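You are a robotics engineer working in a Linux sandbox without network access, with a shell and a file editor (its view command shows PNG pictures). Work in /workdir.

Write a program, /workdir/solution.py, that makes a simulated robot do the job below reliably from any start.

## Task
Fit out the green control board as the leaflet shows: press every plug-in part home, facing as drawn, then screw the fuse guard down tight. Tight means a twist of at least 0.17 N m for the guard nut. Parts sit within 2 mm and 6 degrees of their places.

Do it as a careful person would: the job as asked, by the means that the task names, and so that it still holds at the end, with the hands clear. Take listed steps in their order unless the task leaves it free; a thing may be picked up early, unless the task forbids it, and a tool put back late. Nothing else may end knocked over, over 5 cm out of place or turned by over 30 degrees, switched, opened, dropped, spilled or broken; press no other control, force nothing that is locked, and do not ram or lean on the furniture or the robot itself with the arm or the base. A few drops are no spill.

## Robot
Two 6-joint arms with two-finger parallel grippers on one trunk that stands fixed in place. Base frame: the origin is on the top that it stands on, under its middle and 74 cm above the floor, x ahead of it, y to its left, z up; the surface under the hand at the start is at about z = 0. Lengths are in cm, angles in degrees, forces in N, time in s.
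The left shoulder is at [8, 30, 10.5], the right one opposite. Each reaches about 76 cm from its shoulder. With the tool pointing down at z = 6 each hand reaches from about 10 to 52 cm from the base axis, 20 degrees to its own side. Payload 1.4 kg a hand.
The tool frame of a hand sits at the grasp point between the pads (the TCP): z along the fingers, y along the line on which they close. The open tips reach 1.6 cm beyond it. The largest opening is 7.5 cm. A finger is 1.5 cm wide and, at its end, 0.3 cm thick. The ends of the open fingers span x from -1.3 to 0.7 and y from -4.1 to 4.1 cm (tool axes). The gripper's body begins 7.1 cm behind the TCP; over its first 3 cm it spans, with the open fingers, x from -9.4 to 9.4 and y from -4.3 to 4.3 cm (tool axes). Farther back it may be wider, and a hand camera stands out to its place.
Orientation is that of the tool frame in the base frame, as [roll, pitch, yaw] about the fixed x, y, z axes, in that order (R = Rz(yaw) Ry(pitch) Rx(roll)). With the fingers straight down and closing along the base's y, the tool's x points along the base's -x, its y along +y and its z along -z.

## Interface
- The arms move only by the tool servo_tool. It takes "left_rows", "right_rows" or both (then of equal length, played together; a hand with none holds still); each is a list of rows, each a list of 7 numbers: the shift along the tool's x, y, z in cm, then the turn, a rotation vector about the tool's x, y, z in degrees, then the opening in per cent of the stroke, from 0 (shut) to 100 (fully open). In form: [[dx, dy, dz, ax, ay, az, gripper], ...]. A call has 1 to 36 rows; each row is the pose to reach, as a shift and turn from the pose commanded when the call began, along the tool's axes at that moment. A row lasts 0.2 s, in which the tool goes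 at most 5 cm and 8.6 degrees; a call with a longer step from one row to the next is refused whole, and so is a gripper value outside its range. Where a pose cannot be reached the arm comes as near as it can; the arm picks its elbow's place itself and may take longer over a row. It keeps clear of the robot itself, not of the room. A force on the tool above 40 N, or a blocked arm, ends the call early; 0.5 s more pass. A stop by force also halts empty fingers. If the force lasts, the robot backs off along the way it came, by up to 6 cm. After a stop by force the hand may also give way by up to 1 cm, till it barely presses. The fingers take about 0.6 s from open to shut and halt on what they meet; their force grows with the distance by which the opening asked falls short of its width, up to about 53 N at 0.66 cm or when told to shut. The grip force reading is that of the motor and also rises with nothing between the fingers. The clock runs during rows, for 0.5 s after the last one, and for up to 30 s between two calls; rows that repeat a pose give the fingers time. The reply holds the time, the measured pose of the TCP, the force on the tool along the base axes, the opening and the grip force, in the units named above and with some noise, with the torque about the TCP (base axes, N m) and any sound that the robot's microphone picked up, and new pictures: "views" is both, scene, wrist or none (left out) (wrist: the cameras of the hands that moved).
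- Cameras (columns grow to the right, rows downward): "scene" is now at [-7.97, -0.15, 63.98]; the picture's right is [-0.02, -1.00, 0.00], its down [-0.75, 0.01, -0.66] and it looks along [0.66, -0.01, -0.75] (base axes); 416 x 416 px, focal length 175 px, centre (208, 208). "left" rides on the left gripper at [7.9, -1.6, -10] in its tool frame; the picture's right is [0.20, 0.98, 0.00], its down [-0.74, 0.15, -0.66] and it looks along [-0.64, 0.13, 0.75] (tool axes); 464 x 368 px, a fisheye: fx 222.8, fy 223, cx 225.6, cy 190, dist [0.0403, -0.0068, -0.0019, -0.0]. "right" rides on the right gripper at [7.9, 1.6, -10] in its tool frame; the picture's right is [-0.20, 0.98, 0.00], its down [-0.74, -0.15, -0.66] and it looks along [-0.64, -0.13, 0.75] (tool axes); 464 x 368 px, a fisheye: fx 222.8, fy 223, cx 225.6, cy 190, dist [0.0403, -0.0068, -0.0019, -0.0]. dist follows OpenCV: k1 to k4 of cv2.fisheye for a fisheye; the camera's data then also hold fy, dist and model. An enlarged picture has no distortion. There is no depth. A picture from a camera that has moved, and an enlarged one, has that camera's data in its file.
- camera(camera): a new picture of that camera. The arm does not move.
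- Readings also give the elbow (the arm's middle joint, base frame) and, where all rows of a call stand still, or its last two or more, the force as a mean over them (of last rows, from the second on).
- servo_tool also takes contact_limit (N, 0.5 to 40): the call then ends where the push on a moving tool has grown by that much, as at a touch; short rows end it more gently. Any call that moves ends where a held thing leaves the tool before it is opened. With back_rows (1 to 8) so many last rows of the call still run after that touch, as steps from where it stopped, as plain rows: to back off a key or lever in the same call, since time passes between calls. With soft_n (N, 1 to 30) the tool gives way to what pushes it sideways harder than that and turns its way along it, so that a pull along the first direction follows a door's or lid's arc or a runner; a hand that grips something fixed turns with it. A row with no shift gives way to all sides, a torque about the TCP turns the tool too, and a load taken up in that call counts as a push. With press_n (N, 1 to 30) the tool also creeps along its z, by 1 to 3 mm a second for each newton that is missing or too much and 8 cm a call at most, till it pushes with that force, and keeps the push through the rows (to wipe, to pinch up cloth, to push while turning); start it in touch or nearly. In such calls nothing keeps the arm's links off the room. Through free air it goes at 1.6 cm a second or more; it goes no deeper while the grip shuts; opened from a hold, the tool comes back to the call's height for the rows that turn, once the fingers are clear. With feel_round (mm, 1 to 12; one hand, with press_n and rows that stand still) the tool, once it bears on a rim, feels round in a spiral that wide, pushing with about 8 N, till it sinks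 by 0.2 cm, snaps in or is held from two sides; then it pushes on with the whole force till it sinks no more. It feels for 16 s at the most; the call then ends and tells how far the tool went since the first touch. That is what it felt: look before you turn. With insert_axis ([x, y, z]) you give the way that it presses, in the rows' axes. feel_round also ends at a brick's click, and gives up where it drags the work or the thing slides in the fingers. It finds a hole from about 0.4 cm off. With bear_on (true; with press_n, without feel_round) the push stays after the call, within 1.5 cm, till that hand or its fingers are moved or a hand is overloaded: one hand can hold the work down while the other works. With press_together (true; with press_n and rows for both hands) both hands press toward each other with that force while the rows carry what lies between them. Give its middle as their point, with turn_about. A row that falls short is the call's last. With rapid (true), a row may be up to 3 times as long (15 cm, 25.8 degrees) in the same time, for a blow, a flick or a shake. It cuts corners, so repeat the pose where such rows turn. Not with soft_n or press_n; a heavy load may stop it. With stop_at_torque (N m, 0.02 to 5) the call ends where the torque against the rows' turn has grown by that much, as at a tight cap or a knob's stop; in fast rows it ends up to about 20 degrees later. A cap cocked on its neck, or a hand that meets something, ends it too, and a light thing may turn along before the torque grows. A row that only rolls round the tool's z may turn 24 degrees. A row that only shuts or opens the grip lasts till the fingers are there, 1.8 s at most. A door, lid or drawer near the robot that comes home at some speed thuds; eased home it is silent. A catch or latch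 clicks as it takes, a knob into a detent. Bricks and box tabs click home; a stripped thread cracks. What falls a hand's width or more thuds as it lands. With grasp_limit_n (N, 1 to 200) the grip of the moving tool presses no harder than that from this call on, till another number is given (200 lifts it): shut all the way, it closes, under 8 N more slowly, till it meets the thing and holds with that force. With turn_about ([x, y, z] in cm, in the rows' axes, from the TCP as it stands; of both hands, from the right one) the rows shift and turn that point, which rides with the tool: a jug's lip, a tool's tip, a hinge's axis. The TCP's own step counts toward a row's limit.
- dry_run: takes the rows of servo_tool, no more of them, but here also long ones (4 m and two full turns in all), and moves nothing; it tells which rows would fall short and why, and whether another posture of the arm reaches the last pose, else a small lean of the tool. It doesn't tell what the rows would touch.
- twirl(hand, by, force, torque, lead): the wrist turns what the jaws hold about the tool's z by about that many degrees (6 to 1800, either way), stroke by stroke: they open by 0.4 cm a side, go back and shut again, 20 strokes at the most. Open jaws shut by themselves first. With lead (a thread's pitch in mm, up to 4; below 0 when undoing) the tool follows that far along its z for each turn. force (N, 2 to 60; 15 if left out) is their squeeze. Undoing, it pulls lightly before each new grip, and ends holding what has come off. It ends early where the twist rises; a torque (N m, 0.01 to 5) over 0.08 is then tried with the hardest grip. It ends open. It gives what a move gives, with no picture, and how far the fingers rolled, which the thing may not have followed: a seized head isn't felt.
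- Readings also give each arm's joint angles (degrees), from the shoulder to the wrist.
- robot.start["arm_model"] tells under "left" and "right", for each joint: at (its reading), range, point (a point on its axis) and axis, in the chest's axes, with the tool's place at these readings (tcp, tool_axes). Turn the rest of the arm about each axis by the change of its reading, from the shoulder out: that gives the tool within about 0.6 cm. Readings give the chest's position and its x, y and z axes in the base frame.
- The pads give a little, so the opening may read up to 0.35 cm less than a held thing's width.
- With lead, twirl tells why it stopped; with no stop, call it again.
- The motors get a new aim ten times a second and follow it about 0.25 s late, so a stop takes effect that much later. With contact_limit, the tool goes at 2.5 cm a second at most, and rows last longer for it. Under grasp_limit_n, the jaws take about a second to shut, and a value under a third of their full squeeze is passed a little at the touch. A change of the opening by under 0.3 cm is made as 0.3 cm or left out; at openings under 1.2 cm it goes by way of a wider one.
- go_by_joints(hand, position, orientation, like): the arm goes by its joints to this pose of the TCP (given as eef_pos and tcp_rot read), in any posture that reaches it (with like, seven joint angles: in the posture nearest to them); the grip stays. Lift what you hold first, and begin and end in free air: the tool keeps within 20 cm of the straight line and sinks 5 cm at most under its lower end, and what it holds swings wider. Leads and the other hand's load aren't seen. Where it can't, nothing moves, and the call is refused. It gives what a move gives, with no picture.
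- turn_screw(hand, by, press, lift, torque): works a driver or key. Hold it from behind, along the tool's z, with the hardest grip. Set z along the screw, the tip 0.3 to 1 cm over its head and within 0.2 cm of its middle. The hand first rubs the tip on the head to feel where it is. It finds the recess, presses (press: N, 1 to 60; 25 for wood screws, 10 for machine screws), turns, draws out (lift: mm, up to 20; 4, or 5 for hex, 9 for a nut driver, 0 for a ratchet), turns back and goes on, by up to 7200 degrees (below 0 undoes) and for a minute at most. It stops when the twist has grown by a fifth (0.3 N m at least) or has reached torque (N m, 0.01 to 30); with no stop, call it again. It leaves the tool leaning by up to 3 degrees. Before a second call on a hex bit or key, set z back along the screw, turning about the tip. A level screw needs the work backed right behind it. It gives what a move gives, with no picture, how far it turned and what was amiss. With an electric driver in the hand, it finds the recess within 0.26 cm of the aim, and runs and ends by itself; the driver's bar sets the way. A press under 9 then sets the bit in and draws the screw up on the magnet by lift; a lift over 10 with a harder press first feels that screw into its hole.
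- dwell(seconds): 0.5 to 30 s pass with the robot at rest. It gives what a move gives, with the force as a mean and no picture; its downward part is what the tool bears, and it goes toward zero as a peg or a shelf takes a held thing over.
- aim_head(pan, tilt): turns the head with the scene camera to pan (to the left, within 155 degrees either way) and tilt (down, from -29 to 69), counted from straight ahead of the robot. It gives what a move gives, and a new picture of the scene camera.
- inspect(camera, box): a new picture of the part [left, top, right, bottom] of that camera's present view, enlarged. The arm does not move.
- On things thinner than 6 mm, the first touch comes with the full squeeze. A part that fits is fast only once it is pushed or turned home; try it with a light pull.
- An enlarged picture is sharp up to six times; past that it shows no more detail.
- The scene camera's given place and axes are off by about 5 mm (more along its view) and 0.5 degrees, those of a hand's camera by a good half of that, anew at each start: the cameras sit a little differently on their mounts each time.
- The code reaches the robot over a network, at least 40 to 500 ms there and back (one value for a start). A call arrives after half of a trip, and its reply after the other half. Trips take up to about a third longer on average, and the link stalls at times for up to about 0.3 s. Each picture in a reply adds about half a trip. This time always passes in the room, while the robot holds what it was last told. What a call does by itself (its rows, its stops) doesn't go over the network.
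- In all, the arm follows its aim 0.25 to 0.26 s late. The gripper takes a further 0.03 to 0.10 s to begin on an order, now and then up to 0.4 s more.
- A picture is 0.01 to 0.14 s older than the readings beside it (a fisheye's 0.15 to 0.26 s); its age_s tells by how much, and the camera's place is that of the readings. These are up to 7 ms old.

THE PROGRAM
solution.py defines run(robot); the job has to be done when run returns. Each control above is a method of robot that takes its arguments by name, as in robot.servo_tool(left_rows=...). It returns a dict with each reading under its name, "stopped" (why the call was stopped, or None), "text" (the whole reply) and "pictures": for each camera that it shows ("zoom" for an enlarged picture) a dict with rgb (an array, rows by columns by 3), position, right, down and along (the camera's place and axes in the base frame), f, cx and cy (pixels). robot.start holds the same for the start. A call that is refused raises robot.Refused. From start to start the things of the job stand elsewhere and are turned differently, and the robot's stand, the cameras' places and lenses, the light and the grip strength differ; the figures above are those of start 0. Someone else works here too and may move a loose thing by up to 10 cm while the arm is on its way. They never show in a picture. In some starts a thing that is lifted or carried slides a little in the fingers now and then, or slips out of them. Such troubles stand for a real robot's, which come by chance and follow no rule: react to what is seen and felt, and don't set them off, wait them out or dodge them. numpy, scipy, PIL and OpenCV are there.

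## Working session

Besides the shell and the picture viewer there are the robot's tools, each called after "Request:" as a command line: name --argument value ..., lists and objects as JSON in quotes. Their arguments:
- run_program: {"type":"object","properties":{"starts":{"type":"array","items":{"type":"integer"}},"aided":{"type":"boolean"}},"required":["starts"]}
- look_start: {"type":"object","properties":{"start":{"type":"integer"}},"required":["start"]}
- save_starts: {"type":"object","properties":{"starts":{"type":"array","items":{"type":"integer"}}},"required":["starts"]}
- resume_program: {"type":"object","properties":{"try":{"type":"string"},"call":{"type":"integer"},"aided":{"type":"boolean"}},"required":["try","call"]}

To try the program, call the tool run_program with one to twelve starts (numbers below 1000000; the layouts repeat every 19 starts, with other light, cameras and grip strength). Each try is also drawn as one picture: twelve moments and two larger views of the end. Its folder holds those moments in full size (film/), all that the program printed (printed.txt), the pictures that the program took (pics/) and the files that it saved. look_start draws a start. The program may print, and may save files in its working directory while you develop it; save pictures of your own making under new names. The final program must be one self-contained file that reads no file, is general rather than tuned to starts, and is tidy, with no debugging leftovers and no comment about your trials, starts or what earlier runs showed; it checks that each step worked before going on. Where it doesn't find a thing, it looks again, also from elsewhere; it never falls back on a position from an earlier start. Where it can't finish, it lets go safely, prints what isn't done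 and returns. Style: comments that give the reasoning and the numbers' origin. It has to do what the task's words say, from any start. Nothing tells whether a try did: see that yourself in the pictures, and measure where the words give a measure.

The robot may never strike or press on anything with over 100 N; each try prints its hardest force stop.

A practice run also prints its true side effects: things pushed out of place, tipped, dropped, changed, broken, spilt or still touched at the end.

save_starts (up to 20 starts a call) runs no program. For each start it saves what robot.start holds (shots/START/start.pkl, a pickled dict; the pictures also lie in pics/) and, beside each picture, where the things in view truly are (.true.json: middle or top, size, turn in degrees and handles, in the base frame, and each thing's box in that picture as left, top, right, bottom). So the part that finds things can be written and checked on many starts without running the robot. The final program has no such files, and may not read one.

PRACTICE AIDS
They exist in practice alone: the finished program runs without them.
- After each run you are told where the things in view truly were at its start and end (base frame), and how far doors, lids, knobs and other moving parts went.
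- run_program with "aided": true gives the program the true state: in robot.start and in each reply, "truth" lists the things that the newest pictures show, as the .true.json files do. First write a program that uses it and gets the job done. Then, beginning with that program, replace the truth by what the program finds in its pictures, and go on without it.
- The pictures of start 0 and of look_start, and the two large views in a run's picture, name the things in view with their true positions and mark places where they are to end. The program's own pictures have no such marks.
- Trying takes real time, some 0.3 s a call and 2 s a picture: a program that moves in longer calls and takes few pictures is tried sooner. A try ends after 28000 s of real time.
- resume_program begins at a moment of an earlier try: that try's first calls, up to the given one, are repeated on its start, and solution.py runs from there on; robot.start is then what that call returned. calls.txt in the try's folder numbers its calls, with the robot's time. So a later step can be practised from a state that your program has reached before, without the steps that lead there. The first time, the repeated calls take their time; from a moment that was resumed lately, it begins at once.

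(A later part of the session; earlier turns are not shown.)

```bash
cd /workdir && cat src/l_job.py
```

```text
# ----------------------------------------------------------------------------------------------
# The job
# ----------------------------------------------------------------------------------------------

class Job(Cell):
    def __init__(self, robot):
        super().__init__(robot)
        self.done = 0
        self.surveys = 0

    def lacking(self):
        """The parts that should be lying about."""
        names = [name for name, _ in STEPS]
        for thing in self.things:
            if thing.name in names and (not thing.loose or self.holder(thing)):
                names.remove(thing.name)
        return names

    # ------------------------------------------------------------------ taking hold

    def take(self, arm, thing, grasp):
        """Close a hand on a part that lies, or that the other hand offers. False: it lies otherwise than thought."""
        giver = self.holder(thing)
        arm.opening = float(grasp.wide)
        run_in, tool = grasp.dip + 0.9, thing.frame @ grasp.frame
        self.travel(arm, arm.joints_for(tool @ shift(z=-run_in - 2.1)))
        approach = Approach(arm, tool, tool[:3, 2])
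        for near in (False, True):
            # The giver's fingers are where the part is, however far off the two arms' readings are from each other.
            hands = [arm.fingers] + ([(giver.fingers[0], thing.frame @ giver.grasp.frame)] if giver else [])
            expected, views = thing.frame, close_ups(arm, thing, thing.frame, 0.5)
            moved = self.follow(thing, views, expected, self.around(thing.middle, thing) + hands, (0.3, 0.3, 0.3, 2, 2, 2))
            trace("take", thing.middle - carry(expected, thing.shape.middle), moved)
            if (moved > (0.9, 14)).any():
                if giver:
                    giver.grasp = replace(giver.grasp, frame=inverse(thing.frame) @ expected @ giver.grasp.frame)
                thing.sharp = False
                arm.slide(tool @ shift(z=-run_in - 2.1))
                return False
            tool = thing.frame @ grasp.frame
            if not near:
                approach.settle(tool @ shift(z=-run_in), 0.25)
        aside, short = approach.run(tool, run_in)
        if aside > 0.18:
            arm.slide(tool, 0.5)
        elif short > 0.12:
            arm.lean(short * tool[:3, 2])
        reached = inverse(tool) @ arm.tool
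        trace("arrived", reached[:3, 3], gap(arm.tool, tool)[1], arm.force)
        if norm(reached[:3, 3]) > 0.35:
            raise Trouble(f"the fingers don't get round the {thing.name}")
        arm.grip(0)
        trace("shut", arm.width, grasp.width)
        if not -0.5 < arm.width - grasp.width < 0.3:
            arm.grip(grasp.wide)
            raise Trouble(f"the fingers missed the {thing.name}")
        arm.held, arm.grasp = thing, replace(grasp, frame=grasp.frame @ shift(reached[0, 3], 0, reached[2, 3]))
        if giver:
            self.let_go(giver)
        else:
            arm.slide(shift(z=3) @ arm.tool, 1.0)
            for other in self.things:
                other.sharp = False
        self.look_in_hand(arm)
        return True

    def let_go(self, arm):
        """Open a hand no more than needed, and draw it off along its fingers."""
        arm.held = None
        arm.grip(arm.grasp.wide)
        arm.slide(arm.tool @ shift(z=-arm.grasp.dip - 2), 0.9)

    def bring(self, thing, costs_at_end):
        """Get a part into a hand, with a grasp that will do for what comes then. Gives that arm and the pose's index."""
        for _ in range(7):
            holder, holds = self.holder(thing), grasps(thing.name)
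            if holder:
                holds = Grasp.joined([holds, replace(holder.grasp, cost=0.0)[None]])
            elif not thing.sharp:
                self.examine(thing, min(self.arms, key=lambda arm: norm(arm.base - thing.middle)))
            for clutter in (True, False):
                terrain = self.terrain(thing, clutter=clutter)
                starts = {arm: np.full(len(holds.cost), np.inf) if holder else pick_costs(arm, thing, holds, terrain)
                          for arm in self.arms}
                if holder:
                    starts[holder][-1] = 0
                ends = {arm: costs_at_end(arm, holds, terrain) for arm in self.arms}
                chain, joints = self.workable(thing, holds, chains(holds, starts, {a: ends[a][0] for a in ends}), terrain)
                trace("plan", thing.name, *[f"{h.name} {starts[h].min():.1f} {ends[h][0].min():.1f}" for h in ends])
                if chain:
                    break
            else:
                raise Trouble(f"no way is found to hold the {thing.name}")
            arm = chain[0][0]
            if not holder:
                self.take(arm, thing, holds[chain[0][1]])
            elif len(chain) == 1:
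                return arm, ends[arm][1][-1]
            else:
                self.travel(arm, joints, terrain)
                if self.look_in_hand(arm)[0]:
                    self.take(arm.other, thing, holds[chain[1][1]])
        raise Trouble(f"the {thing.name} doesn't come to lie well in a hand")

    def workable(self, thing, holds, options, terrain):
        """The first chain for which the arms have room, and where its first hand-over would be."""
        for cost, chain in options[:40]:
            arm, first = chain[0]
            if not self.holder(thing):
                joints = arm.joints_for(thing.frame @ holds.frame[first])
                if Bulk(arm.base, joints, holds.wide[first]).own_room(terrain) < 0.5:
                    continue
            meetings = [meeting(giver, holds[a], holds[b], terrain) for (giver, a), (_, b) in zip(chain, chain[1:])]
            if all(joints is not None for joints in meetings):
                trace("chain", cost, *[f"{h.name} w {holds.width[i]:.1f} dip {holds.dip[i]:.1f} z {holds.frame[i, :3, 2].round(1)}" for h, i in chain])
                return chain, (meetings or [None])[0]
        return None, None

    # ------------------------------------------------------------------ fitting a part

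    def see_seat(self, arm, views, seat, height):
        """A seat's pose as a hand's camera sees the board round it, which takes out what is left of the arm's error."""
        place = carry(self.board.frame @ seat, height * Z)
        others = self.around(place, self.board) + [arm.fingers] + ([arm.held.model] if arm.held else [])
        fit = Fit(views, *self.board.model, others, 0.45, (0.3, 0.3, 0.3, 0.4, 0.4, 0.4), pivot=place)
        trace_fit("seat", fit)
        trace("board off", fit.pivot - place, spin_of(fit.frame @ inverse(self.board.frame)))
        if fit.support < 0.25:
            raise Trouble("the board doesn't show round the seat")
        return fit.frame @ seat

    def line_up(self, arm, seat):
        """Measure the held part and its seat in the same pictures. Gives the seat's pose; None if the part has moved."""
        same, views = self.look_in_hand(arm, 2.5)
        return self.see_seat(arm, views, seat, entry(arm.held.name)) if same else None

    def put_in(self, arm, seat):
        """Fit the held part. False: it has moved in the fingers, so how to hold it needs planning anew."""
        thing, top, place = arm.held, entry(arm.held.name), self.board.frame @ seat
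        finish = {"standoff": self.slide_on, "guard": self.lay_on, "nut": self.screw_on}.get(thing.name, self.press_home)

        def over(height):
            return shift(z=height) @ place @ arm.grasp.frame

        self.travel(arm, arm.joints_for(over(top + 2.8)))
        approach = Approach(arm, over(top), -Z)
        for _ in range(3):
            approach.run(over(top + 1.2))
            place = self.line_up(arm, seat)
            if place is None:
                return False
            approach.settle(over(top + 0.5), 0.12)
            # Each touch lands within about a millimetre, which is also about what the holes forgive.
            for _ in range(6 if thing.name == "guard" else 3):
                aside, short = approach.run(over(top - 0.3), 0.8, 3.5)
                trace_off("tap", arm, place)
                if short < 0.08 and aside < 0.3 or aside < 0.07 and thing.name != "guard":
                    break
            if short > 0.08 and thing.name != "guard":
                arm.feel(8)
                trace_off("felt", arm, place)
            if finish(arm, seat, place):
                break
            arm.relax()
            arm.slide(over(top + 1.2))
        else:
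            raise Trouble(f"the {thing.name} doesn't go in")
        self.let_go(arm)
        self.check_fitted(arm, thing, seat)
        return True

    def press_home(self, arm, seat, place):
        """Plug-in parts take up to 30 N, and snap as they go home."""
        self.link.heard = ""
        for force in (16, 25, 32):
            arm.press(force, arm.load[:3, 3])
            trace_off("press", arm, place)
            if "snap" in self.link.heard:
                arm.relax()
                return True
            # Pins that are still on top of the socket are not to be forced.
            if offset(arm, place)[2] > entry(arm.held.name) - 0.22:
                break
        return False

    def slide_on(self, arm, seat, place):
        """A standoff slides freely down its stud."""
        if norm(offset(arm, place)[:2]) > 0.35:
            return False
        arm.slide(shift(z=-offset(arm, place)[2] - 0.2) @ arm.tool, 0.6)
        trace_off("slid", arm, place)
        if offset(arm, place)[2] > 0.2:
            arm.press(6, arm.load[:3, 3])
            trace_off("press", arm, place)
            arm.relax()
        return offset(arm, place)[2] < 0.3 and norm(offset(arm, place)[:2]) < 0.45

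    def lay_on(self, arm, seat, place):
        """If only one of the guard's holes has found its stud, swing the guard about that till the other does."""
        for swing_by in (2.5, 3.5, 4.5, 0):
            arm.slide(shift(z=-offset(arm, place)[2]) @ arm.tool, 0.4)
            views = self.look_in_hand(arm, 2.5)[1]
            place = self.see_seat(arm, views, seat, 0.4)
            holes = carry(arm.load, [(x, 0, 0) for x, _ in STUDS])
            heights = holes[:, 2] - place[2, 3]
            trace_off("guard", arm, place)
            trace("ends", heights)
            if heights.max() < 0.55 and norm(offset(arm, place)[:2]) < 0.3:
                arm.relax()
                return True
            if heights.min() > 0.8 or not swing_by:
                return False
            aim = arm.tool_at(arm.aim)
            arm.play(arm.joints_for(np.array([turned_about(aim, spin(a * Z), holes[heights.argmin()])
                                              for a in swing_by * np.sin(np.linspace(0, 2 * np.pi, 25)[1:])])))

    def screw_on(self, arm, seat, place):
        return False

    def check_fitted(self, arm, thing, seat):
        """See that a part has stayed in its seat now that the hand is off it."""
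        thing.frame = self.board.frame @ seat
        views = close_ups(arm, thing, thing.frame, 2.5)
        place = self.see_seat(arm, views, seat, 0)
        others = self.around(thing.middle, thing) + [arm.fingers]
        fit = Fit(views, thing.shape, place, others, 0.5, (0.04, 0.04, 0.5, 3, 3, 3))
        trace_fit("seated", fit)
        off = inverse(place) @ fit.frame
        trace("seated", off[:3, 3], spin_of(off))
        if fit.support < 0.25 or off[2, 3] > 0.45:
            raise Trouble(f"the {thing.name} hasn't stayed in its seat")
        thing.loose = False

    def step(self, name, seat):
        held = [arm.held for arm in self.arms if arm.held and arm.held.name == name]
        lying = [thing for thing in self.things if thing.name == name and thing.loose]
        if not lying:
            raise Trouble(f"no {name} is in sight")
        thing = (held or sorted(lying, key=lambda t: self.board.distance(t.middle)))[0]
        seats = seat @ thing.shape.alike
        # A round part is fitted the way up that it is drawn, but turned as suits the hand.
        seats = seats[::2] if len(seats) > 2 else seats
        arm, index = self.bring(thing, lambda arm, holds, terrain: seat_costs(
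            arm, name, self.board.frame @ seats, holds, terrain))
        return self.put_in(arm, seats[index])

    def put_down(self, arm):
        """Set the held part down on a free patch of the table near the hand."""
        thing, terrain = arm.held, self.terrain()
        lowest = max(carry(inverse(arm.grasp.frame), thing.shape.corners)[:, 2].max(), TIP)
        spots = np.c_[CHANCE.uniform((15, -50), (50, 50), (3000, 2)), np.full(3000, lowest + 0.3)]
        turns = Rotation.from_euler("z", CHANCE.uniform(0, 360, (3000, 1)), degrees=True).as_matrix()
        tools = pose(turns @ spin(180 * Y), spots)
        free = leeway(arm.joints_for(shift(z=6) @ tools)) > 8
        room = sum(terrain.over(spots * [1, 1, 0], thing.shape.reach + more) >= 0 for more in (1, 2.5, 4))
        costs = np.where(free & (room > 0), np.abs(arm.joints_for(tools) - arm.joints).max(1) / 60 - room, np.inf)
        for tool in tools[likeliest(costs, 40, 0.1)]:
            if Bulk(arm.base, arm.joints_for(shift(z=1.5) @ tool), arm.grasp.wide).room(terrain) > 1:
                self.travel(arm, arm.joints_for(shift(z=6) @ tool))
                arm.slide(tool)
                thing.frame, thing.sharp = arm.load, False
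                return self.let_go(arm)
        raise Trouble(f"there is no free place for the {thing.name}")

    def back_off(self):
        """Stop pushing, see what the hands still hold, and draw them out of where they are."""
        terrain = self.terrain()
        for arm in sorted(self.arms, key=lambda arm: bool(arm.held)):
            if arm.held and arm.width < arm.grasp.width - 0.55:
                arm.held = None
            if arm.held:
                rise = 1.5 - terrain.over(arm.bulk().points, 0.5).min()
                if rise > 0:
                    arm.relax()
                    arm.slide(shift(z=min(rise, 7)) @ arm.tool)
            elif arm.bulk().room(terrain, arm.other.bulk()) < 1.2:
                arm.relax()
                if arm.opening < arm.width:
                    arm.grip(arm.width + 0.9)
                arm.slide(arm.tool @ shift(z=-3.5))

    def recover(self, troubles):
        """Make a new start on a step. A hold gets one more chance; then the part is set down and found anew."""
        self.back_off()
        for arm in self.arms:
            if arm.held and troubles % 2 == 0:
                self.put_down(arm)
        if not any(arm.held for arm in self.arms):
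            self.survey(self.lacking())

    def achieve(self, name, seat):
        troubles, shaken = 0, False
        for _ in range(12):
            trace("STEP", name, troubles)
            try:
                if shaken:
                    self.recover(troubles)
                shaken = False
                if self.step(name, seat):
                    return True
            except Trouble as trouble:
                trace("TROUBLE", trouble)
                troubles, shaken = troubles + 1, True
                if troubles == PATIENCE:
                    break
        return False

    def run(self):
        self.begin()
        self.survey(self.lacking())
        for name, seat in STEPS:
            if not self.achieve(name, seat):
                print("not done:", name)
                break
        self.park()


PATIENCE = 7


def offset(arm, place):
    """Where the held part is from a pose, in the base's axes."""
    return arm.load[:3, 3] - place[:3, 3]


def run(robot):
    Job(robot).run()
```

```bash
cd /workdir && cat src/i_plan.py src/e_arms.py src/g_room.py
```

```text
# ----------------------------------------------------------------------------------------------
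# Planning how to hold a part. Costs are in points; a hand-over counts as much as a poor grasp.
# ----------------------------------------------------------------------------------------------

HAND_OVER = 4.0


@dataclass
class Grasp:
    """One way to hold a part or, with arrays, many."""
    frame: np.ndarray  # the tool's pose in the part's frame
    centre: np.ndarray  # the middle of what the pads touch, in the part's frame
    width: np.ndarray
    wide: np.ndarray  # the opening to come and go with
    dip: np.ndarray  # how far the tips reach past the nearest point of the part
    cost: np.ndarray

    def __getitem__(self, index):
        return Grasp(*(np.asarray(field)[index] for field in vars(self).values()))

    @staticmethod
    def joined(batches):
        return Grasp(*(np.concatenate(fields) for fields in zip(*(vars(batch).values() for batch in batches))))


def faces(shape, axis):
    """The shape as two pads see it that close along an axis, in cells of a millimetre.

    Gives the cells' places, how far out the shape reaches in each toward either pad, and the same for
    only those faces that may be squeezed: the flats of its body, and not pins, loop or antenna.
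    """
    points = skin(shape, 0.09)
    out = np.outer([1, -1], points @ axis)
    firm = np.zeros(out.shape, bool)
    for solid in shape.solids:
        if np.ptp(solid.corners, axis=0).prod() > 0.8:
            inside = (points @ solid.planes[:, :3].T + solid.planes[:, 3]).max(1) < 0.02
            firm |= inside & (out > np.outer([1, -1], solid.corners @ axis).max(1, keepdims=True) - 0.03)
    plane = swing(Z, axis)[:, :2]
    cells, index = np.unique(np.round(points @ plane / 0.1), axis=0, return_inverse=True)
    reach, flats = np.full((2, 2, len(cells)), -9.0)
    for side in (0, 1):
        np.maximum.at(reach[side], index, out[side])
        np.maximum.at(flats[side], index[firm[side]], out[side, firm[side]])
    return 0.1 * cells @ plane.T, reach, flats


@lru_cache(None)
def grasps(name):
    """All sound ways to hold a part, in steps of 15 degrees and 3 mm."""
    shape, batches = PARTS[name], []
    axes = {"guard": [Y], "nut": [Z] + [r @ X for r in TURNS[1:12:2]]}
    for axis in axes.get("nut" if name == "standoff" else name, [X, Y, Z]):
        cells, reach, flats = faces(shape, axis)
        for flip, tilt in ((flip, tilt) for flip in (1, -1) for tilt in range(0, 360, 15)):
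            along = spin(tilt * axis) @ (X if abs(axis[2]) > 0.5 else -Z)
            if name == "guard" and abs(along[2]) < 0.8:
                continue
            rotation = np.column_stack([np.cross(flip * axis, along), flip * axis, along])
            x, z = cells @ rotation[:, 0], cells @ along
            count = min(int(np.ptp(x) / 0.6) + 1, 8)
            aside, dip = (a.ravel() for a in np.meshgrid(np.arange(-count, count + 1) * 0.3, np.arange(0.7, 2.7, 0.3)))
            tx, tz = shape.middle @ rotation[:, 0] + aside, z.min() + dip - TIP
            depth = on_pad(x - tx[:, None], z - tz[:, None])
            # Whatever comes within a millimetre of the pads may end up between them.
            outmost = np.where(depth[:, None] > -0.1, reach, -9).max(2)
            touch = (depth > 0) & (flats >= outmost[..., None] - 0.04).all(1)
            weights = touch / np.maximum(touch.sum(1, keepdims=True), 1)
            cx, cz = weights @ x, weights @ z
            # The patch should lie well inside the pad, and be wide enough that the part can't swivel.
            hold = on_pad(cx - tx, cz - tz)
            spread = np.sqrt(np.maximum(weights @ (x * x + z * z) - cx ** 2 - cz ** 2, 0))
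            middle = flip * (outmost[:, 0] - outmost[:, 1]) / 2
            centre = np.c_[cx, middle, cz] @ rotation.T
            cost = (10 * np.maximum(0.42 - hold, 0) + 4 * np.maximum(0.45 - spread, 0)
                    + 0.4 * norm(np.cross(centre - shape.middle, axis)) + 2 * (outmost.sum(1) < 0.6)
                    + 2 * np.maximum(dip - 1.6, 0))  # deep between the fingers, a part lies in their shadow
            batch = Grasp(pose(rotation, np.c_[tx, middle, tz] @ rotation.T), centre, outmost.sum(1),
                          np.maximum(outmost.sum(1) + 0.9, 1.7), dip, cost)
            batches.append(batch[(touch.sum(1) > 8) & (hold > 0.17) & (spread > 0.2)])
    return Grasp.joined(batches)


def likeliest(costs, count, noise=2.0):
    """The indices of some of the cheapest, shuffled a little so that they aren't all alike."""
    order = np.argsort(costs + CHANCE.uniform(0, noise, len(costs)))[:count]
    return order[np.isfinite(costs[order])]


def grasp_costs(arm, frames, holds, terrain, costs, lift):
    """What it costs to have these grasps on a part at the best of some poses, and which pose that is.

    The hand has to be able to back off along its fingers, and to rise by lift. Tips that brush
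    what is under them do no harm, so 1.5 mm less room will do there than beside them.
    """
    tools = (frames[:, None] @ holds.frame).reshape(-1, 4, 4)
    costs = np.where(tools[:, 2, 2] < -0.55, costs.ravel(), np.inf)
    tried = np.flatnonzero(np.isfinite(costs))
    tools, held = tools[tried], holds[tried % len(holds.cost)]
    backed = tools @ pose(None, np.outer(-held.dip - 3, Z))
    free = np.min([leeway(arm.joints_for(t)) for t in (tools, backed, shift(z=lift) @ tools)], 0)
    clear = terrain.over(carry(tools, hand_points(ENDS, held.wide)), 0.1).min(-1) > 0
    guess = np.where(clear & (free > 3), costs[tried] + 0.15 * np.maximum(14 - free, 0), np.inf)
    best = likeliest(guess, 2000)
    tools, held = tools[best], held[best]
    tips = np.min([terrain.room(carry(tools, hand_points(TIPS, opening)), (0.1, 0.2, 0.3, 0.5), 0.15)
                   for opening in (held.width, held.wide)], 0)
    rest = terrain.room(carry(tools, hand_points(REST, held.wide)), (0.5, 1.2))
    costs = np.full(len(costs), np.inf)
    costs[tried[best]] = np.where((tips > 0.09) & (rest > 0.4), guess[best] + 16 * (0.5 - tips) ** 2 + 1.2 - rest, np.inf)
    costs = costs.reshape(len(frames), -1)
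    return costs.min(0), costs.argmin(0)


def slant(frames, holds):
    """How many degrees the tool leans from straight down."""
    return np.degrees(np.arccos(np.clip(-(frames[:, None] @ holds.frame)[..., 2, 2], -1, 1)))


def pick_costs(arm, thing, holds, terrain):
    frames = thing.frame[None]
    return grasp_costs(arm, frames, holds, terrain, holds.cost + (slant(frames, holds) / 45) ** 2, 3)[0]


def seat_costs(arm, name, seats, holds, terrain):
    """A push should go along the fingers and through the part's middle. A nut has to lie on the tool's axis."""
    lean = slant(seats, holds)
    costs = holds.cost + (lean / 24) ** 2 + 1.5 * norm(holds.centre[:, :2])
    if name == "nut":
        off = norm(carry(inverse(holds.frame), [PARTS[name].middle])[:, 0, :2])
        costs = np.where((lean < 8) & (off < 0.25), costs + 4 * off, np.inf)
    return grasp_costs(arm, seats, holds, terrain, np.where(lean < 40, costs, np.inf), entry(name) + 2)


def entry(name):
    """How high over its seat a part is when it first meets its socket or stud."""
    return {"standoff": STUD_TOP - PCB_TOP, "guard": STUD_TOP - PCB_TOP - 3.4,
            "nut": STUD_TOP - PCB_TOP - 3.8}.get(name, -PINS[0])


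def pair_costs(first, second):
    """For each of some grasps and each of some others: the cost of having both hands on the part at once."""
    i, j = np.nonzero(first.frame[:, :3, 2] @ second.frame[:, :3, 2].T < 0.3)
    for points in (ENDS, np.vstack([TIPS, REST])):
        room = np.min([hand_clearance(carry(inverse(a.frame) @ b.frame, hand_points(points, b.width)),
                                      a.width[:, None], a.wide[:, None]).min(-1, initial=9)
                       for a, b in ((first[i], second[j]), (second[j], first[i]))], 0)
        i, j, room = (a[room > 0.17] for a in (i, j, room))
    costs = np.full((len(first.cost), len(second.cost)), np.inf)
    costs[i, j] = HAND_OVER + 14 * np.maximum(0.55 - room, 0) ** 2
    return costs


def chains(holds, starts, ends):
    """Ways from a first grasp to a last, as lists of (arm, index), the cheapest first.

    starts and ends give each arm's cost for each grasp. A tool can lean only some 35 degrees near
    the table, so a part that lies the wrong way up goes from hand to hand, once or twice.
    """
    found = []
    for arm in starts:
        costs = starts[arm] + ends[arm]
        found += [(costs[i], [(arm, i)]) for i in likeliest(costs, 12, 0.2)]
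    for twice in (False, True):
        if min([cost for cost, _ in found], default=99) < (1 + twice) * HAND_OVER + 3:
            break
        for arm in starts:
            first = likeliest(starts[arm], 30 if twice else 80)
            middle = likeliest(holds.cost, 200, 8.0) if twice else likeliest(ends[arm.other], 4000 // max(len(first), 8))
            last = likeliest(ends[arm], 40) if twice else middle
            if not len(first) or not len(last):
                continue
            costs = starts[arm][first, None] + pair_costs(holds[first], holds[middle])
            if twice:
                onward = pair_costs(holds[middle], holds[last]) + ends[arm][last]
                costs += holds.cost[middle] + onward.min(1)
            else:
                costs += ends[arm.other][middle]
            for i, j in zip(*np.unravel_index(likeliest(costs.ravel(), 25, 0.8), costs.shape)):
                chain = [(arm, first[i]), (arm.other, middle[j])]
                found.append((costs[i, j], chain + [(arm, last[onward[j].argmin()])] if twice else chain))
    return sorted(found, key=lambda pair: pair[0])


ROTATIONS = Rotation.random(30000, CHANCE).as_matrix()


@lru_cache(None)
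def offering_poses(arm):
    """Poses of the tool between the arms, low enough that a part which slips doesn't fall far."""
    tools = pose(ROTATIONS, CHANCE.uniform((15, -15, 10), (42, 15, 24), (len(ROTATIONS), 3)))
    return tools[np.minimum(*[leeway(arm.joints_for(tools @ shift(z=z))) for z in (0, -5)]) > 8]


def meeting(arm, offered, taken, terrain):
    """The joint angles at which a hand can offer a part to the other one; None if there are none."""
    tools = offering_poses(arm)
    theirs = tools @ inverse(offered.frame) @ taken.frame
    joints = [arm.joints_for(tools), arm.other.joints_for(theirs),
              arm.other.joints_for(theirs @ shift(z=-taken.dip - 3))]
    free = np.min([leeway(j) for j in joints], 0)
    costs = np.where(free > 7, 0.1 * np.maximum(22 - free, 0) + 0.08 * tools[:, 2, 3], np.inf)
    for i in likeliest(costs, 25, 0.3):
        giver, taker = Bulk(arm.base, joints[0][i], offered.wide), Bulk(arm.other.base, np.array(joints)[1:, i], taken.wide)
        high = min(giver.points[..., 2].min(), taker.points[..., 2].min()) > CEILING
        if high and giver.room(terrain) > 2 and (taker.room(terrain, giver, hands=False) > 2).all():
            return joints[0][i]
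    return None


def lookouts(arm, point, distances, lean):
    """Joint angles at which the hand's camera sees a point from between two distances, from up to lean off upright.

    Also gives the lines of sight. The point shows in the picture's upper half, clear of the fingers.
    """
    rays = ROTATIONS @ unit([0, -0.38, 1])
    steep = -rays[:, 2] > np.cos(np.radians(lean))
    sights = rays[steep] * CHANCE.uniform(*distances, (steep.sum(), 1))
    joints = arm.joints_for(pose(ROTATIONS[steep], point - sights) @ inverse(arm.mount))
    free = leeway(joints) > 6
    return joints[free], sights[free]


# ----------------------------------------------------------------------------------------------
# The arms' geometry, from robot.start["arm_model"]. Joint angles here count from a straight arm
# that points up; the readings' third joint, which is fixed, is left out.
# ----------------------------------------------------------------------------------------------

BASES = {"left": np.array([6.0, 30.0, 10.5]), "right": np.array([6.0, -30.0, 10.5])}
SHOULDER, UPPER_ARM, FOREARM, WRIST = 2.0, 26.4, 25.22, 7.43
TOOL = np.array([4.4, 0.0, 16.59])
# The elbow is kept bent by 14 degrees or more, as a straight arm can't be steered outward.
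LIMITS = np.array([[-125, -88, 14, -74.3, -88, -118], [125, 118, 161.3, 101.7, 88, 118]])
AXES = [Z, Y, Y, Y, -X, Z]
LINKS = [(0, 0, 0), (SHOULDER, 0, 0), (0, 0, UPPER_ARM), (0, 0, FOREARM), (0, 0, WRIST), (0, 0, 0)]


def links(base, joints):
    """The poses of the six links and of the tool, for one set of joint angles or many."""
    joints = np.radians(joints)
    frame, frames = pose(None, base), []
    for i, (axis, link) in enumerate(zip(AXES, LINKS)):
        across = np.cross(np.eye(3), axis)
        step = np.zeros(joints.shape[:-1] + (4, 4)) + pose(None, link)
        a = joints[..., i, None, None]
        step[..., :3, :3] += np.sin(a) * across + (1 - np.cos(a)) * (across @ across)
        frame = frame @ step
        frames.append(frame)
    return frames + [frame @ pose(None, TOOL)]


def tool_at(base, joints):
    return links(base, joints)[-1]


def joints_for(base, tool):
    """The joint angles for one pose of the tool or many, with the elbow up; nan beyond reach."""
    x, z = tool[..., :3, 0], tool[..., :3, 2]
    wrist = tool[..., :3, 3] - tool[..., :3, :3] @ TOOL - base
    pan = np.arctan2(wrist[..., 1], wrist[..., 0])
    ahead = np.stack([np.cos(pan), np.sin(pan), 0 * pan], -1)
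    side = np.cross(Z, ahead)
    swerve = (z * side).sum(-1)
    along = unit(z - swerve[..., None] * side)
    end = wrist - WRIST * along
    out, up = (end * ahead).sum(-1) - SHOULDER, end[..., 2]
    bend = (out ** 2 + up ** 2 - UPPER_ARM ** 2 - FOREARM ** 2) / (2 * UPPER_ARM * FOREARM)
    elbow = np.arccos(np.where(np.abs(bend) < 1, bend, np.nan))
    lift = np.arctan2(out, up) - np.arctan2(FOREARM * np.sin(elbow), UPPER_ARM + FOREARM * np.cos(elbow))
    nod = (np.arctan2((along * ahead).sum(-1), along[..., 2]) - lift - elbow + np.pi) % (2 * np.pi) - np.pi
    level = np.cross(side, along)
    roll = np.arctan2((x * np.cross(z, level)).sum(-1), (x * level).sum(-1))
    return np.degrees(np.stack([pan, lift, elbow, nod, np.arcsin(np.clip(swerve, -1, 1)), roll], -1))


def leeway(joints):
    """How many degrees the joint that is nearest to a limit has left."""
    return np.nan_to_num(np.minimum(joints - LIMITS[0], LIMITS[1] - joints).min(-1), nan=-99.0)


def camera_pose(picture):
    u, _, v = np.linalg.svd(np.array([picture["right"], picture["down"], picture["along"]], float).T)
    return pose(u @ v, picture["position"])


def read_pose(reading, hand):
    rotation = Rotation.from_euler("xyz", reading[hand + "_tcp_rot"], degrees=True).as_matrix()
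    return pose(rotation, reading[hand + "_eef_pos"])


# ----------------------------------------------------------------------------------------------
# The room that the hands and arms take
# ----------------------------------------------------------------------------------------------

# Palm, motor, camera stalk and camera, as boxes in the tool's frame that serve for either hand.
BODY = np.array([((-9.6, -4.4, -9.2), (0.9, 4.4, -6.0)), ((-8, -3.6, -20), (-0.8, 3.6, -9)),
                 ((-1, -2.6, -12.8), (9, 2.6, -11.3)), ((6.5, -3.7, -12.7), (10.7, 3.7, -8.2))])
# Balls round the arm: the link that carries each, its place on that link and its radius.
BALLS = [*[(1, (0, 0, z), 4.6) for z in (2, 6, 10, 14, 18, 22)], (2, (0, 0, 0), 6.5),
         *[(2, (0.17 * z - 4.3, 0, z), 5.5) for z in (2, 7, 12, 17)], (2, (0, 0, 21), 4.5),
         (3, (0, 0, 0), 4.5), *[(4, (x, 0, 0), 4.0) for x in (-4.5, 0, 4.5)]]
RADII = np.array([radius for _, _, radius in BALLS])
UPPER, LOWER = slice(0, 10), slice(7, None)


def fin(z):
    """A finger's back edge, inner face and outer face at these z."""
    return [np.interp(-z, -FIN[:, 0], FIN[:, i]) for i in (1, 2, 3)]


def on_pad(x, z):
    """How far inside the outline of a finger's pad a place is."""
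    return np.minimum(np.minimum(FIN_FRONT - x, 0.78 * (x - fin(z)[0])), TIP - z)


def hand_clearance(points, shut, wide):
    """How far points in a tool's frame are from that hand, while its fingers go between two openings."""
    x, y, z = np.moveaxis(points, -1, 0)
    across = np.maximum(shut / 2 - np.abs(y), np.abs(y) - wide / 2 - fin(z)[2])
    room = np.maximum(np.maximum(-on_pad(x, z), FIN[-1, 0] - z), across)
    for low, high in BODY:
        sides = [np.maximum(a - v, v - b) for v, a, b in zip((x, y, z), low, high)]
        room = np.minimum(room, np.maximum(np.maximum(sides[0], sides[1]), sides[2]))
    return room


def fin_points(heights, spacing):
    """Points on the outer faces and the edges of the shut fingers, each with the side that it is on."""
    points = []
    for z in heights:
        back, inner, outer = fin(z)
        row = np.linspace(back, FIN_FRONT, int((FIN_FRONT - back) / spacing) + 2)
        points += [(x, outer, z) for x in row] + [(x, inner, z) for x in (row if z == TIP else row[[0, -1]])]
    return np.array([(x, side * y, z, side) for side in (-1, 1) for x, y, z in points])


def body_points(spacing):
    points = Shape([box("finger", (b - a)[:2], (a[2], b[2]), (a + b)[:2] / 2) for a, b in BODY]).skin(spacing)
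    return np.c_[points, np.zeros(len(points))]


ENDS = fin_points([TIP, 0.4, -1.2], 9)
TIPS = fin_points(np.linspace(TIP, -2.2, 10), 0.5)
REST = np.vstack([fin_points([-3, -3.9, -4.7, -5.4], 1.1), body_points(2.6)])
WHOLE = np.vstack([fin_points([TIP, 0.4, -0.8, -2], 1.1), REST])


def hand_points(points, opening):
    """Those points with the fingers this far open; for many openings, a set for each."""
    return points[:, :3] + np.multiply.outer(np.multiply.outer(np.asarray(opening) / 2, points[:, 3]), Y)


class Bulk:
    """An arm in one posture or many, with what its hand holds (points in the tool's frame)."""

    def __init__(self, base, joints, opening, load=np.zeros((0, 3))):
        frames = links(base, joints)
        self.tool, self.opening = frames[-1], opening
        self.balls = np.concatenate([carry(frames[link], [place]) for link, place, _ in BALLS], -2)
        self.points = carry(self.tool, np.vstack([hand_points(WHOLE, opening), load]))

    def from_balls(self, balls, radii):
        squares = ((self.points ** 2).sum(-1)[..., None] + (balls ** 2).sum(-1)[..., None, :]
                   - 2 * self.points @ np.swapaxes(balls, -1, -2))
        return (np.sqrt(np.maximum(squares.min(-2), 0)) - radii).min(-1)

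    def own_room(self, terrain):
        """The room between the hand and its own arm, and between the forearm and what is on the table."""
        return np.minimum(self.from_balls(self.balls[..., UPPER, :], RADII[UPPER]),
                          (terrain.over(self.balls[..., LOWER, :], 5.0) - RADII[LOWER]).min(-1))

    def room(self, terrain, other=None, hands=True):
        """All the room that it has, up to 2.5 cm."""
        rooms = [terrain.room(self.points, (0.5, 1.2, 2.5)), self.own_room(terrain)]
        if other is not None:
            apart = norm(self.balls[..., None, :] - other.balls[..., None, :, :]) - RADII[:, None] - RADII
            rooms += [apart.min((-1, -2)), self.from_balls(other.balls, RADII), other.from_balls(self.balls, RADII)]
        if other is not None and hands:
            rooms += [hand_clearance(carry(inverse(a.tool), b.points), a.opening, a.opening).min(-1)
                      for a, b in ((self, other), (other, self))]
        return np.min(rooms, 0)
```

```bash
cd /workdir && cat src/c_models.py && cat tmp/x6.py && cat dev/hooks.py dev/build.py
```

```text
# ----------------------------------------------------------------------------------------------
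# The things of the job, as measured in close pictures. Each part's frame has the board's axes when
# it faces as the leaflet draws it (x to the right, y away, z up) and its origin on its underside.
# ----------------------------------------------------------------------------------------------

PINS = (-0.82, 0)
TURNS = [spin(a * Z) for a in range(15, 360, 15)]


def fuse(colour):
    blades = [box("steel", (0.08, 0.8), PINS, (0, y)) for y in (-0.82, 0.82)]
    return Shape([box(colour, (0.9, 2.9), (0, 2.11), radius=0.12), *blades], [spin(180 * Z)])


def plug():
    def ring(a):
        return [(r * np.cos(a), y, 1.79 + r * np.sin(a))
                for r, y in [0.73, 0] + 0.23 * np.array([(np.cos(b), np.sin(b)) for b in np.arange(6) * np.pi / 3])]
    loop = [Solid(ring(a) + ring(a + np.pi / 4), "red") for a in np.arange(4) * np.pi / 4]
    return Shape([box("red", (2.6, 1.4), (0, 1.77), radius=0.14), *loop,
                  box("steel", (0.08, 0.64), PINS, (-0.6, 0)), box("steel", (0.64, 0.08), PINS, (0.6, 0))])


def guard():
    arc = [0.5 * np.array([np.cos(a), np.sin(a)]) + (9.5, 1.6) for a in np.arange(4) * np.pi / 6]
    plate = Solid([(i * x, j * y, z) for x, y in arc for i in (-1, 1) for j in (-1, 1) for z in (0, 0.4)], "amber")
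    return Shape([plate, *[rod("hole", 0.76, (-0.01, 0.41), (x, 0), 12) for x, _ in STUDS]], [spin(180 * Z)])


STUDS = [(-8.72, 5.0), (8.72, 5.0)]
PCB_TOP, SOCKET_TOP, STUD_TOP = 1.44, 2.4, 6.0
PARTS = {
    **{f"{colour} fuse": fuse(colour) for colour in ("yellow", "green", "orange", "blue")},
    "driver": Shape([box("black", (1.82, 2.11), (0, 0.38)), box("purple", (2.0, 2.6), (0.38, 0.55)),
                     box("purple", (1.6, 1.7), (0.55, 1.83), (0, 0.25)),
                     box("white", (1.47, 0.48), (0.55, 0.71), (0, -0.98), 0.05),
                     *[box("pins", (0.08, 1.9), PINS, (x, 0)) for x in (-0.76, 0.76)]]),
    "relay": Shape([box("black", (2.8, 2.8), (0, 2.5), radius=0.12), box("white", (2.46, 0.5), (2.5, 2.51), (0, -1)),
                    box("print", (2.0, 1.4), (2.5, 2.51), (0, 0.25)), box("brass", (0.64, 0.08), PINS, (0, 0.82)),
                    *[box("brass", (0.08, 0.64), PINS, at) for at in ((0, -0.85), (-0.85, 0), (0.85, 0))]]),
    "arming plug": plug(),
    "radio": Shape([box("white", (3.4, 2.2), (0, 1.5), radius=0.14), rod("black", 0.43, (1.5, 2.94), (1.24, 0.68), 12),
                    box("pins", (2.0, 0.08), PINS, (0, 0.5)), box("pins", (0.55, 0.08), PINS, (-0.8, -0.6))]),
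    "processor": Shape([box("black", (4.35, 1.85), (0, 0.69)), box("blue", (5.57, 2.2), (0.69, 0.86)),
                        box("steel", (2.0, 1.6), (0.86, 1.19), (1.2, 0), 0.04),
                        box("black", (0.8, 0.8), (0.86, 0.96), (-0.7, 0)),
                        box("steel", (1.25, 1.08), (0.86, 1.42), (-2.26, 0), 0.1),
                        *[box("pins", (4.0, 0.08), PINS, (0, y)) for y in (-0.76, 0.76)]]),
    "standoff": Shape([rod("white", 1.3, (0, 3.4)), rod("hole", 0.64, (-0.01, 3.41), sides=12)],
                      TURNS + [r @ spin(180 * X) for r in (np.eye(3), *TURNS)]),
    "guard": guard(),
    "nut": Shape([rod("brass", 2.25, (0.5, 1.5), sides=20), rod("brass", 1.3, (0, 0.5)),
                  rod("hole", 0.66, (-0.01, 1.51), sides=12)], TURNS),
}

# The sockets in the order of the leaflet's steps: part, place on the board, size.
SOCKETS = [("yellow fuse", (-5.4, 5), (1.4, 3.3)), ("green fuse", (-1.8, 5), (1.4, 3.3)),
           ("orange fuse", (1.8, 5), (1.4, 3.3)), ("blue fuse", (5.4, 5), (1.4, 3.3)),
           *[("driver", (x, -0.2), (2.2, 2.6)) for x in (-8.8, -4.6, -0.4)],
           *[("relay", (x, -0.2), (3.0, 3.0)) for x in (4.0, 8.8)],
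           ("arming plug", (7.6, -5.4), (2.8, 1.6)), ("radio", (0.8, -5.4), (3.4, 2.2)),
           ("processor", (-6.6, -5.4), (4.8, 2.2))]
# Then the standoffs stand on the board, the guard on them and the nuts on the guard.
STEPS = ([(name, shift(*at, SOCKET_TOP)) for name, at, _ in SOCKETS]
         + [("standoff", shift(*at, PCB_TOP)) for at in STUDS] + [("guard", shift(0, STUDS[0][1], PCB_TOP + 3.4))]
         + [("nut", shift(*at, PCB_TOP + 3.8)) for at in STUDS])

FIXTURES = {
    "board": Shape([box("steel", (26, 17.2), (0, 0.6), radius=0.1), box("pcb", (22, 16.4), (PCB_TOP - 0.16, PCB_TOP)),
                    *[box("black", size, (PCB_TOP, SOCKET_TOP), at) for _, at, size in SOCKETS],
                    *[box(name.split()[0], (2.62, 2.82), (PCB_TOP, PCB_TOP + 0.01), at) for name, at, _ in SOCKETS[:4]],
                    # A stud's shank mirrors the board; only its thread shows an outline.
                    *[rod("print", 0.6, (PCB_TOP, 5), at, 8) for at in STUDS],
                    *[rod("steel", 0.6, (5, STUD_TOP), at, 12) for at in STUDS],
                    *[rod("print", 0.54, (PCB_TOP, 2.14), at, 6)
                      for at in ((-2.2, -4), (-2.2, -6.6), (4.4, -4.6), (4.4, -6.2))]]),
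    "rack": Shape([box("wood", (19.6, 22.4), (0, 1.1)),
                   *[box("pink", np.add(size, 0.45), (1.1, 2.1), at) for (_, _, size), at in zip(SOCKETS, [
                       (-6.7, 8.55), (-2.23, 8.55), (2.23, 8.55), (6.7, 8.55), (-6.08, 2.85), (0, 2.85), (6.08, 2.85),
                       (-6.28, -2.85), (0, -2.85), (6.28, -2.85), (4.55, -8.55), (-4.55, -8.55)])]]),
    "tray": Shape([box("wood", (21, 15), (0, 1.1)), *[box("cream", (1, 6), (1.1, 2.1), (x, 3.7)) for x in (-5.6, 5.6)],
                   *[rod("cream", 0.55, (1.1, 2.3), (x, -3.9), 8) for x in (-7.3, -2.3)]]),
}

# A finger's sections, from pictures by the other hand: z, its back edge in x, and its inner and
# outer face beyond half the opening. Its front edge is straight.
FIN = np.array([(1.58, -0.53, 0.03, 0.30), (0.9, -1.17, 0.03, 0.44), (-0.2, -2.16, 0.05, 0.60),
                (-2.2, -3.97, 0.18, 1.15), (-3.7, -5.37, 0.27, 1.83), (-5.2, -9.3, 0.34, 2.38), (-6.4, -9.6, 0.4, 2.46)])
FIN_FRONT, TIP, STROKE = 0.53, 1.58, 7.5


@lru_cache(None)
def fingers(opening):
    solids = []
    for side in (-1, 1):
        rings = [[(x, side * (opening / 2 + y), z) for x in (FIN_FRONT, back) for y in faces] for z, back, *faces in FIN]
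        solids += [Solid(a + b, "finger") for a, b in zip(rings, rings[1:])]
    return Shape(solids)
import pickle
def run(robot):
    robot.start.setdefault('pictures',{})
    S=pickle.load(open('/workdir/tmp/nut.pkl','rb')); s0=pickle.load(open('/workdir/shots/5/start.pkl','rb'))
    link=Link(robot); now=link.reply; link.reply={**now,'pictures':s0['pictures']}
    arm=Arm(link,'right'); arm.offsets=np.array([-0.17,-0.14,0.23,5.19,-0.41,2.71]); arm.mount=inverse(S['tool'])@S['camera']; arm.grey=S['grey']
    j=S['read0']+arm.offsets-PLAY*np.clip((S['aim0']-S['read0'])/(.85*BAND),-1,1)
    arm.base=arm.base+S['tool'][:3,3]-arm.tool_at(j)[:3,3]; arm.aim=S['aim']; arm.opening=0
    t=arm.tool[:3,3]; place=min([S['board']@seat for _,seat in STEPS[-2:]],key=lambda p:norm(p[:3,3]-t)); nut=place[:3,3]
    last=[None]
    def truth(tag):
        r=link.call('inspect',camera='right',box=[180,130,290,240]); T=r.get('truth'); T=T['things'] if isinstance(T,dict) else T
        n=min([x for x in T if 'nut' in x['name']],key=lambda x:norm(np.array(x['centre'])-nut),default=None)
        trace(tag,'TRUTH',n and {k:v for k,v in n.items() if k not in('box','size','name')})
        return n
    def tell(tag,goal=None):
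        trace(tag,'lag',arm.aim-arm.read,'F',arm.force,'M',np.array(link.reply['right_moment']),'w',arm.width,link.reply['right_finger_force'],'q6 %.1f'%arm.read[5],*(['off',carry(inverse(goal),arm.tool[:3,3]),'%.1f'%spin_of(inverse(goal)@arm.tool)[2]] if goal is not None else []))
    def tools(angles,height):
        return np.array([pose(spin(-a*Z)@spin(180*Y),nut+(height+.55+TIP)*Z)@shift(x=.25) for a in angles])
    A=np.arange(-360,361,4.); Q=arm.joints_for(tools(A,.3)); ok=leeway(Q-arm.offsets)>4
    a0=np.degrees(np.arctan2(arm.tool[1,0],-arm.tool[0,0])); i=np.abs(A-a0).argmin(); trace('a0',a0,Q[i],arm.joints,ok[i])
    lo=hi=i
    for _ in range(100):
        if ok[lo-1]: lo-=1
        if ok[hi+1]: hi+=1
    lo,hi=A[lo],A[hi]; trace('range',lo,hi,Q[A==lo][0],Q[A==hi][0],Q[(A>=lo)&(A<=hi)].max(0))
    def roll(a,b,h,**o):
        n=int(abs(b-a)/14)+2; path=arm.joints_for(tools(a+(b-a)*np.r_[0,eased(n)],h))
        way=np.tanh(np.gradient(path,axis=0)/.15); aims=path-arm.offsets+way*(.9*BAND+arm.gear_play)
        arm.play([*arm.rows_to(aims[0],1.5),*aims[1:],aims[-1]],rapid=True,**o); return tools([b],h)[0]
    def shut(n):
        arm.opening=0; arm.play([arm.aim],grasp_limit_n=n)
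    n0=truth('start'); tell('start'); h=.48; at=a0
    for k in range(14):
        arm.grip(3.8); g=roll(at,lo,h); tell('back',g)
        shut(8); tell('shut',g); g=roll(lo,hi,h); tell('fwd',g); at=hi
        n1=truth('stroke'); h=max(n1['centre'][2]-n0['centre'][2]+h,0); d=(n0['yaw']-n1['yaw'])%360; n0=n1; trace('turned',d,'of',hi-lo)
        if d<.3*(hi-lo): break
    mid=(lo+hi)/2
    for N in (8,14):
        arm.grip(3.8); g=roll(at,mid-30,h); shut(N); g=roll(mid-30,mid+10,h); at=mid+10; tell('clutch%d'%N,g); truth('clutch')
    arm.grip(3.8); g=roll(at,mid,h); shut(200); tell('full',g)
    for k in range(12):
        aim=arm.joints_for(tools([mid+k+1],h)[0])-arm.offsets; aim[5]+=1
        arm.play([aim,aim]); tell('step%d'%(k+1),tools([mid],h)[0]); 
        if k%2: truth('step')
    arm.grip(3.8); truth('end')


# ---- development hooks (not in the final program) ----
import os as _os, pickle as _pickle, time as _time, threading as _threading, faulthandler as _fh, traceback as _tb
_S = dict(n=0, link=None, log=None, t0=_time.time())
def _fmt(x):
    if isinstance(x, (float, np.floating)): return '%.2f' % x
    if isinstance(x, np.ndarray): return np.array2string(x, precision=2, suppress_small=True, max_line_width=300)
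    if isinstance(x, list): return str([(a, int(b)) for a, b in x])
    return str(x)
def trace(*a):
    if _S['log'] is None: _S['log'] = open('log.txt', 'a')
    c = _S['link'].reply['clock'] if _S['link'] else 0
    _S['log'].write('%4.0f c%d ' % (c, _S.get('calls', 0)) + ' '.join(map(_fmt, a)) + '\n'); _S['log'].flush()
def _slim(v):
    p = dict(v.picture); p['rgb'] = cv2.imencode('.png', p['rgb'], [cv2.IMWRITE_PNG_COMPRESSION, 1])[1]
    return dict(p=p, camera=v.camera, grey=getattr(v, 'grey', None), mat=v.mat)
def _name(shape):
    return next((n for n, s in {**PARTS, **FIXTURES}.items() if s is shape), None) or ('lump' if shape is LUMP else ('fingers', 2 * (np.abs(shape.corners[:, 1]).min() - .03)) if len(shape.solids) == 12 else 'footing')
def trace_keep(tag, data):
    _S['n'] += 1; _os.makedirs('d', exist_ok=True); _pickle.dump(data, open('d/%04d_%s.pkl' % (_S['n'], tag.replace(' ', '_')), 'wb')); return _S['n']
def trace_off(tag, arm, place):
    off = inverse(place) @ arm.load; trace(tag, offset(arm, place), spin_of(arm.load @ inverse(place)), 'F', arm.force)
def _rec(kind, d):
    with open('rec.pkl', 'ab') as f: _pickle.dump((kind, d), f)
def trace_play(arm, n):
    _rec('play', dict(hand=arm.name, aim=arm.aim, read=arm.read, felt=arm.felt_aim(), known=arm.aim_known, n=n))
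def trace_run(ap, tool, run_in, force, miss, short):
    arm = ap.arm; trace('run', arm.name, '%.1f' % run_in, 'aside', norm(miss - short * ap.ahead), 'short', short, 'ang', gap(arm.tool, tool)[1])
    _rec('run', dict(hand=arm.name, aim=arm.aim, read=arm.read, way=ap.way, gain=ap.gain, run_in=run_in, force=force, goal=arm.joints_for(tool), joints=arm.joints, held=arm.held and arm.held.name))
def trace_fit(tag, fit, guess=None):
    n = trace_keep(tag, dict(guess=guess, views=[_slim(v) for v in fit.views], name=_name(fit.shape), frame=fit.frame, frames=fit.frames, others=[(_name(s), f) for s, f in fit.others], support=fit.support))
    trace('  #%d' % n, tag, 'sup', fit.support, *(['merit', fit.merit] if 'merit' in vars(fit) else []))
def trace_view(tag, view, models):
    n = trace_keep(tag, dict(views=[_slim(view)], models=[(_name(s), f) for s, f in models])); trace('  #%d' % n, tag)
_vi = View.__init__
def _view(self, picture, camera, grey, mat='mat'):
    _vi(self, picture, camera, grey, mat); self.grey = grey if np.ndim(grey) == 1 else np.median(grey.reshape(-1, 3)[::97], 0)
View.__init__ = _view
_call = Link.call
def _logged(self, name, **k):
    _S['link'] = self; _S['calls'] = _S.get('calls', 0) + 1
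    r = _call(self, name, **k)
    if r.get('stopped'): trace('STOPPED', r['stopped'], r['text'][-300:])
    for key in r:
        if key not in _KNOWN and not key.endswith(_ENDS) and 'joints allow' not in key and 'times; it' not in key: trace('KEY', key, str(r[key])[:200])
    return r
_KNOWN = ('stopped', 'text', 'clock', 'chest position', 'chest axes', 'head pan, tilt', 'pictures', 'truth')
_ENDS = ('_eef_pos', '_tcp_rot', '_wrist_force', '_moment', '_gripper_width', '_finger_force', '_joint angles', '_elbow', '_mean force')
Link.call = _logged
def _watchdog(seconds):
    def bite():
        _time.sleep(seconds); _fh.dump_traceback(file=open('watchdog.txt', 'w')); _os._exit(3)
    _threading.Thread(target=bite, daemon=True).start()
_run = run
def run(robot):
    _watchdog(WATCHDOG)
    try: _run(robot)
    except Exception:
        trace(_tb.format_exc()); print(_tb.format_exc()[-500:])
    trace('END real', _time.time() - _S['t0'], 'cpu', _time.process_time())
_look=Arm.look
def _lk(self,point,half):
    v=_look(self,point,half); v.picture=dict(v.picture,hand=self.name,aim=self.aim.copy(),read=self.read,given=self.given_mount,width=self.width,force=self.force,tool=self.tool); return v
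Arm.look=_lk
"""python build.py [final | watchdog_seconds [extra.py]]"""
import glob,sys,re
src=''.join(open(f).read() for f in sorted(glob.glob('/workdir/src/*.py')))
if sys.argv[1]=='final':
    src=''.join(l for l in src.splitlines(True) if not re.match(r'\s*trace(_\w+)?\(',l))
else:
    src="import os\nos.environ['OMP_NUM_THREADS']=os.environ['OPENBLAS_NUM_THREADS']='1'\n"+src
    for f in sys.argv[2:]: src+='\n'+open(f).read()
    src+='\nWATCHDOG=%s\n'%sys.argv[1]+open('/workdir/dev/hooks.py').read()
open('/workdir/solution.py','w').write(src); compile(src,'solution.py','exec'); print(len(src.splitlines()),'lines')
```

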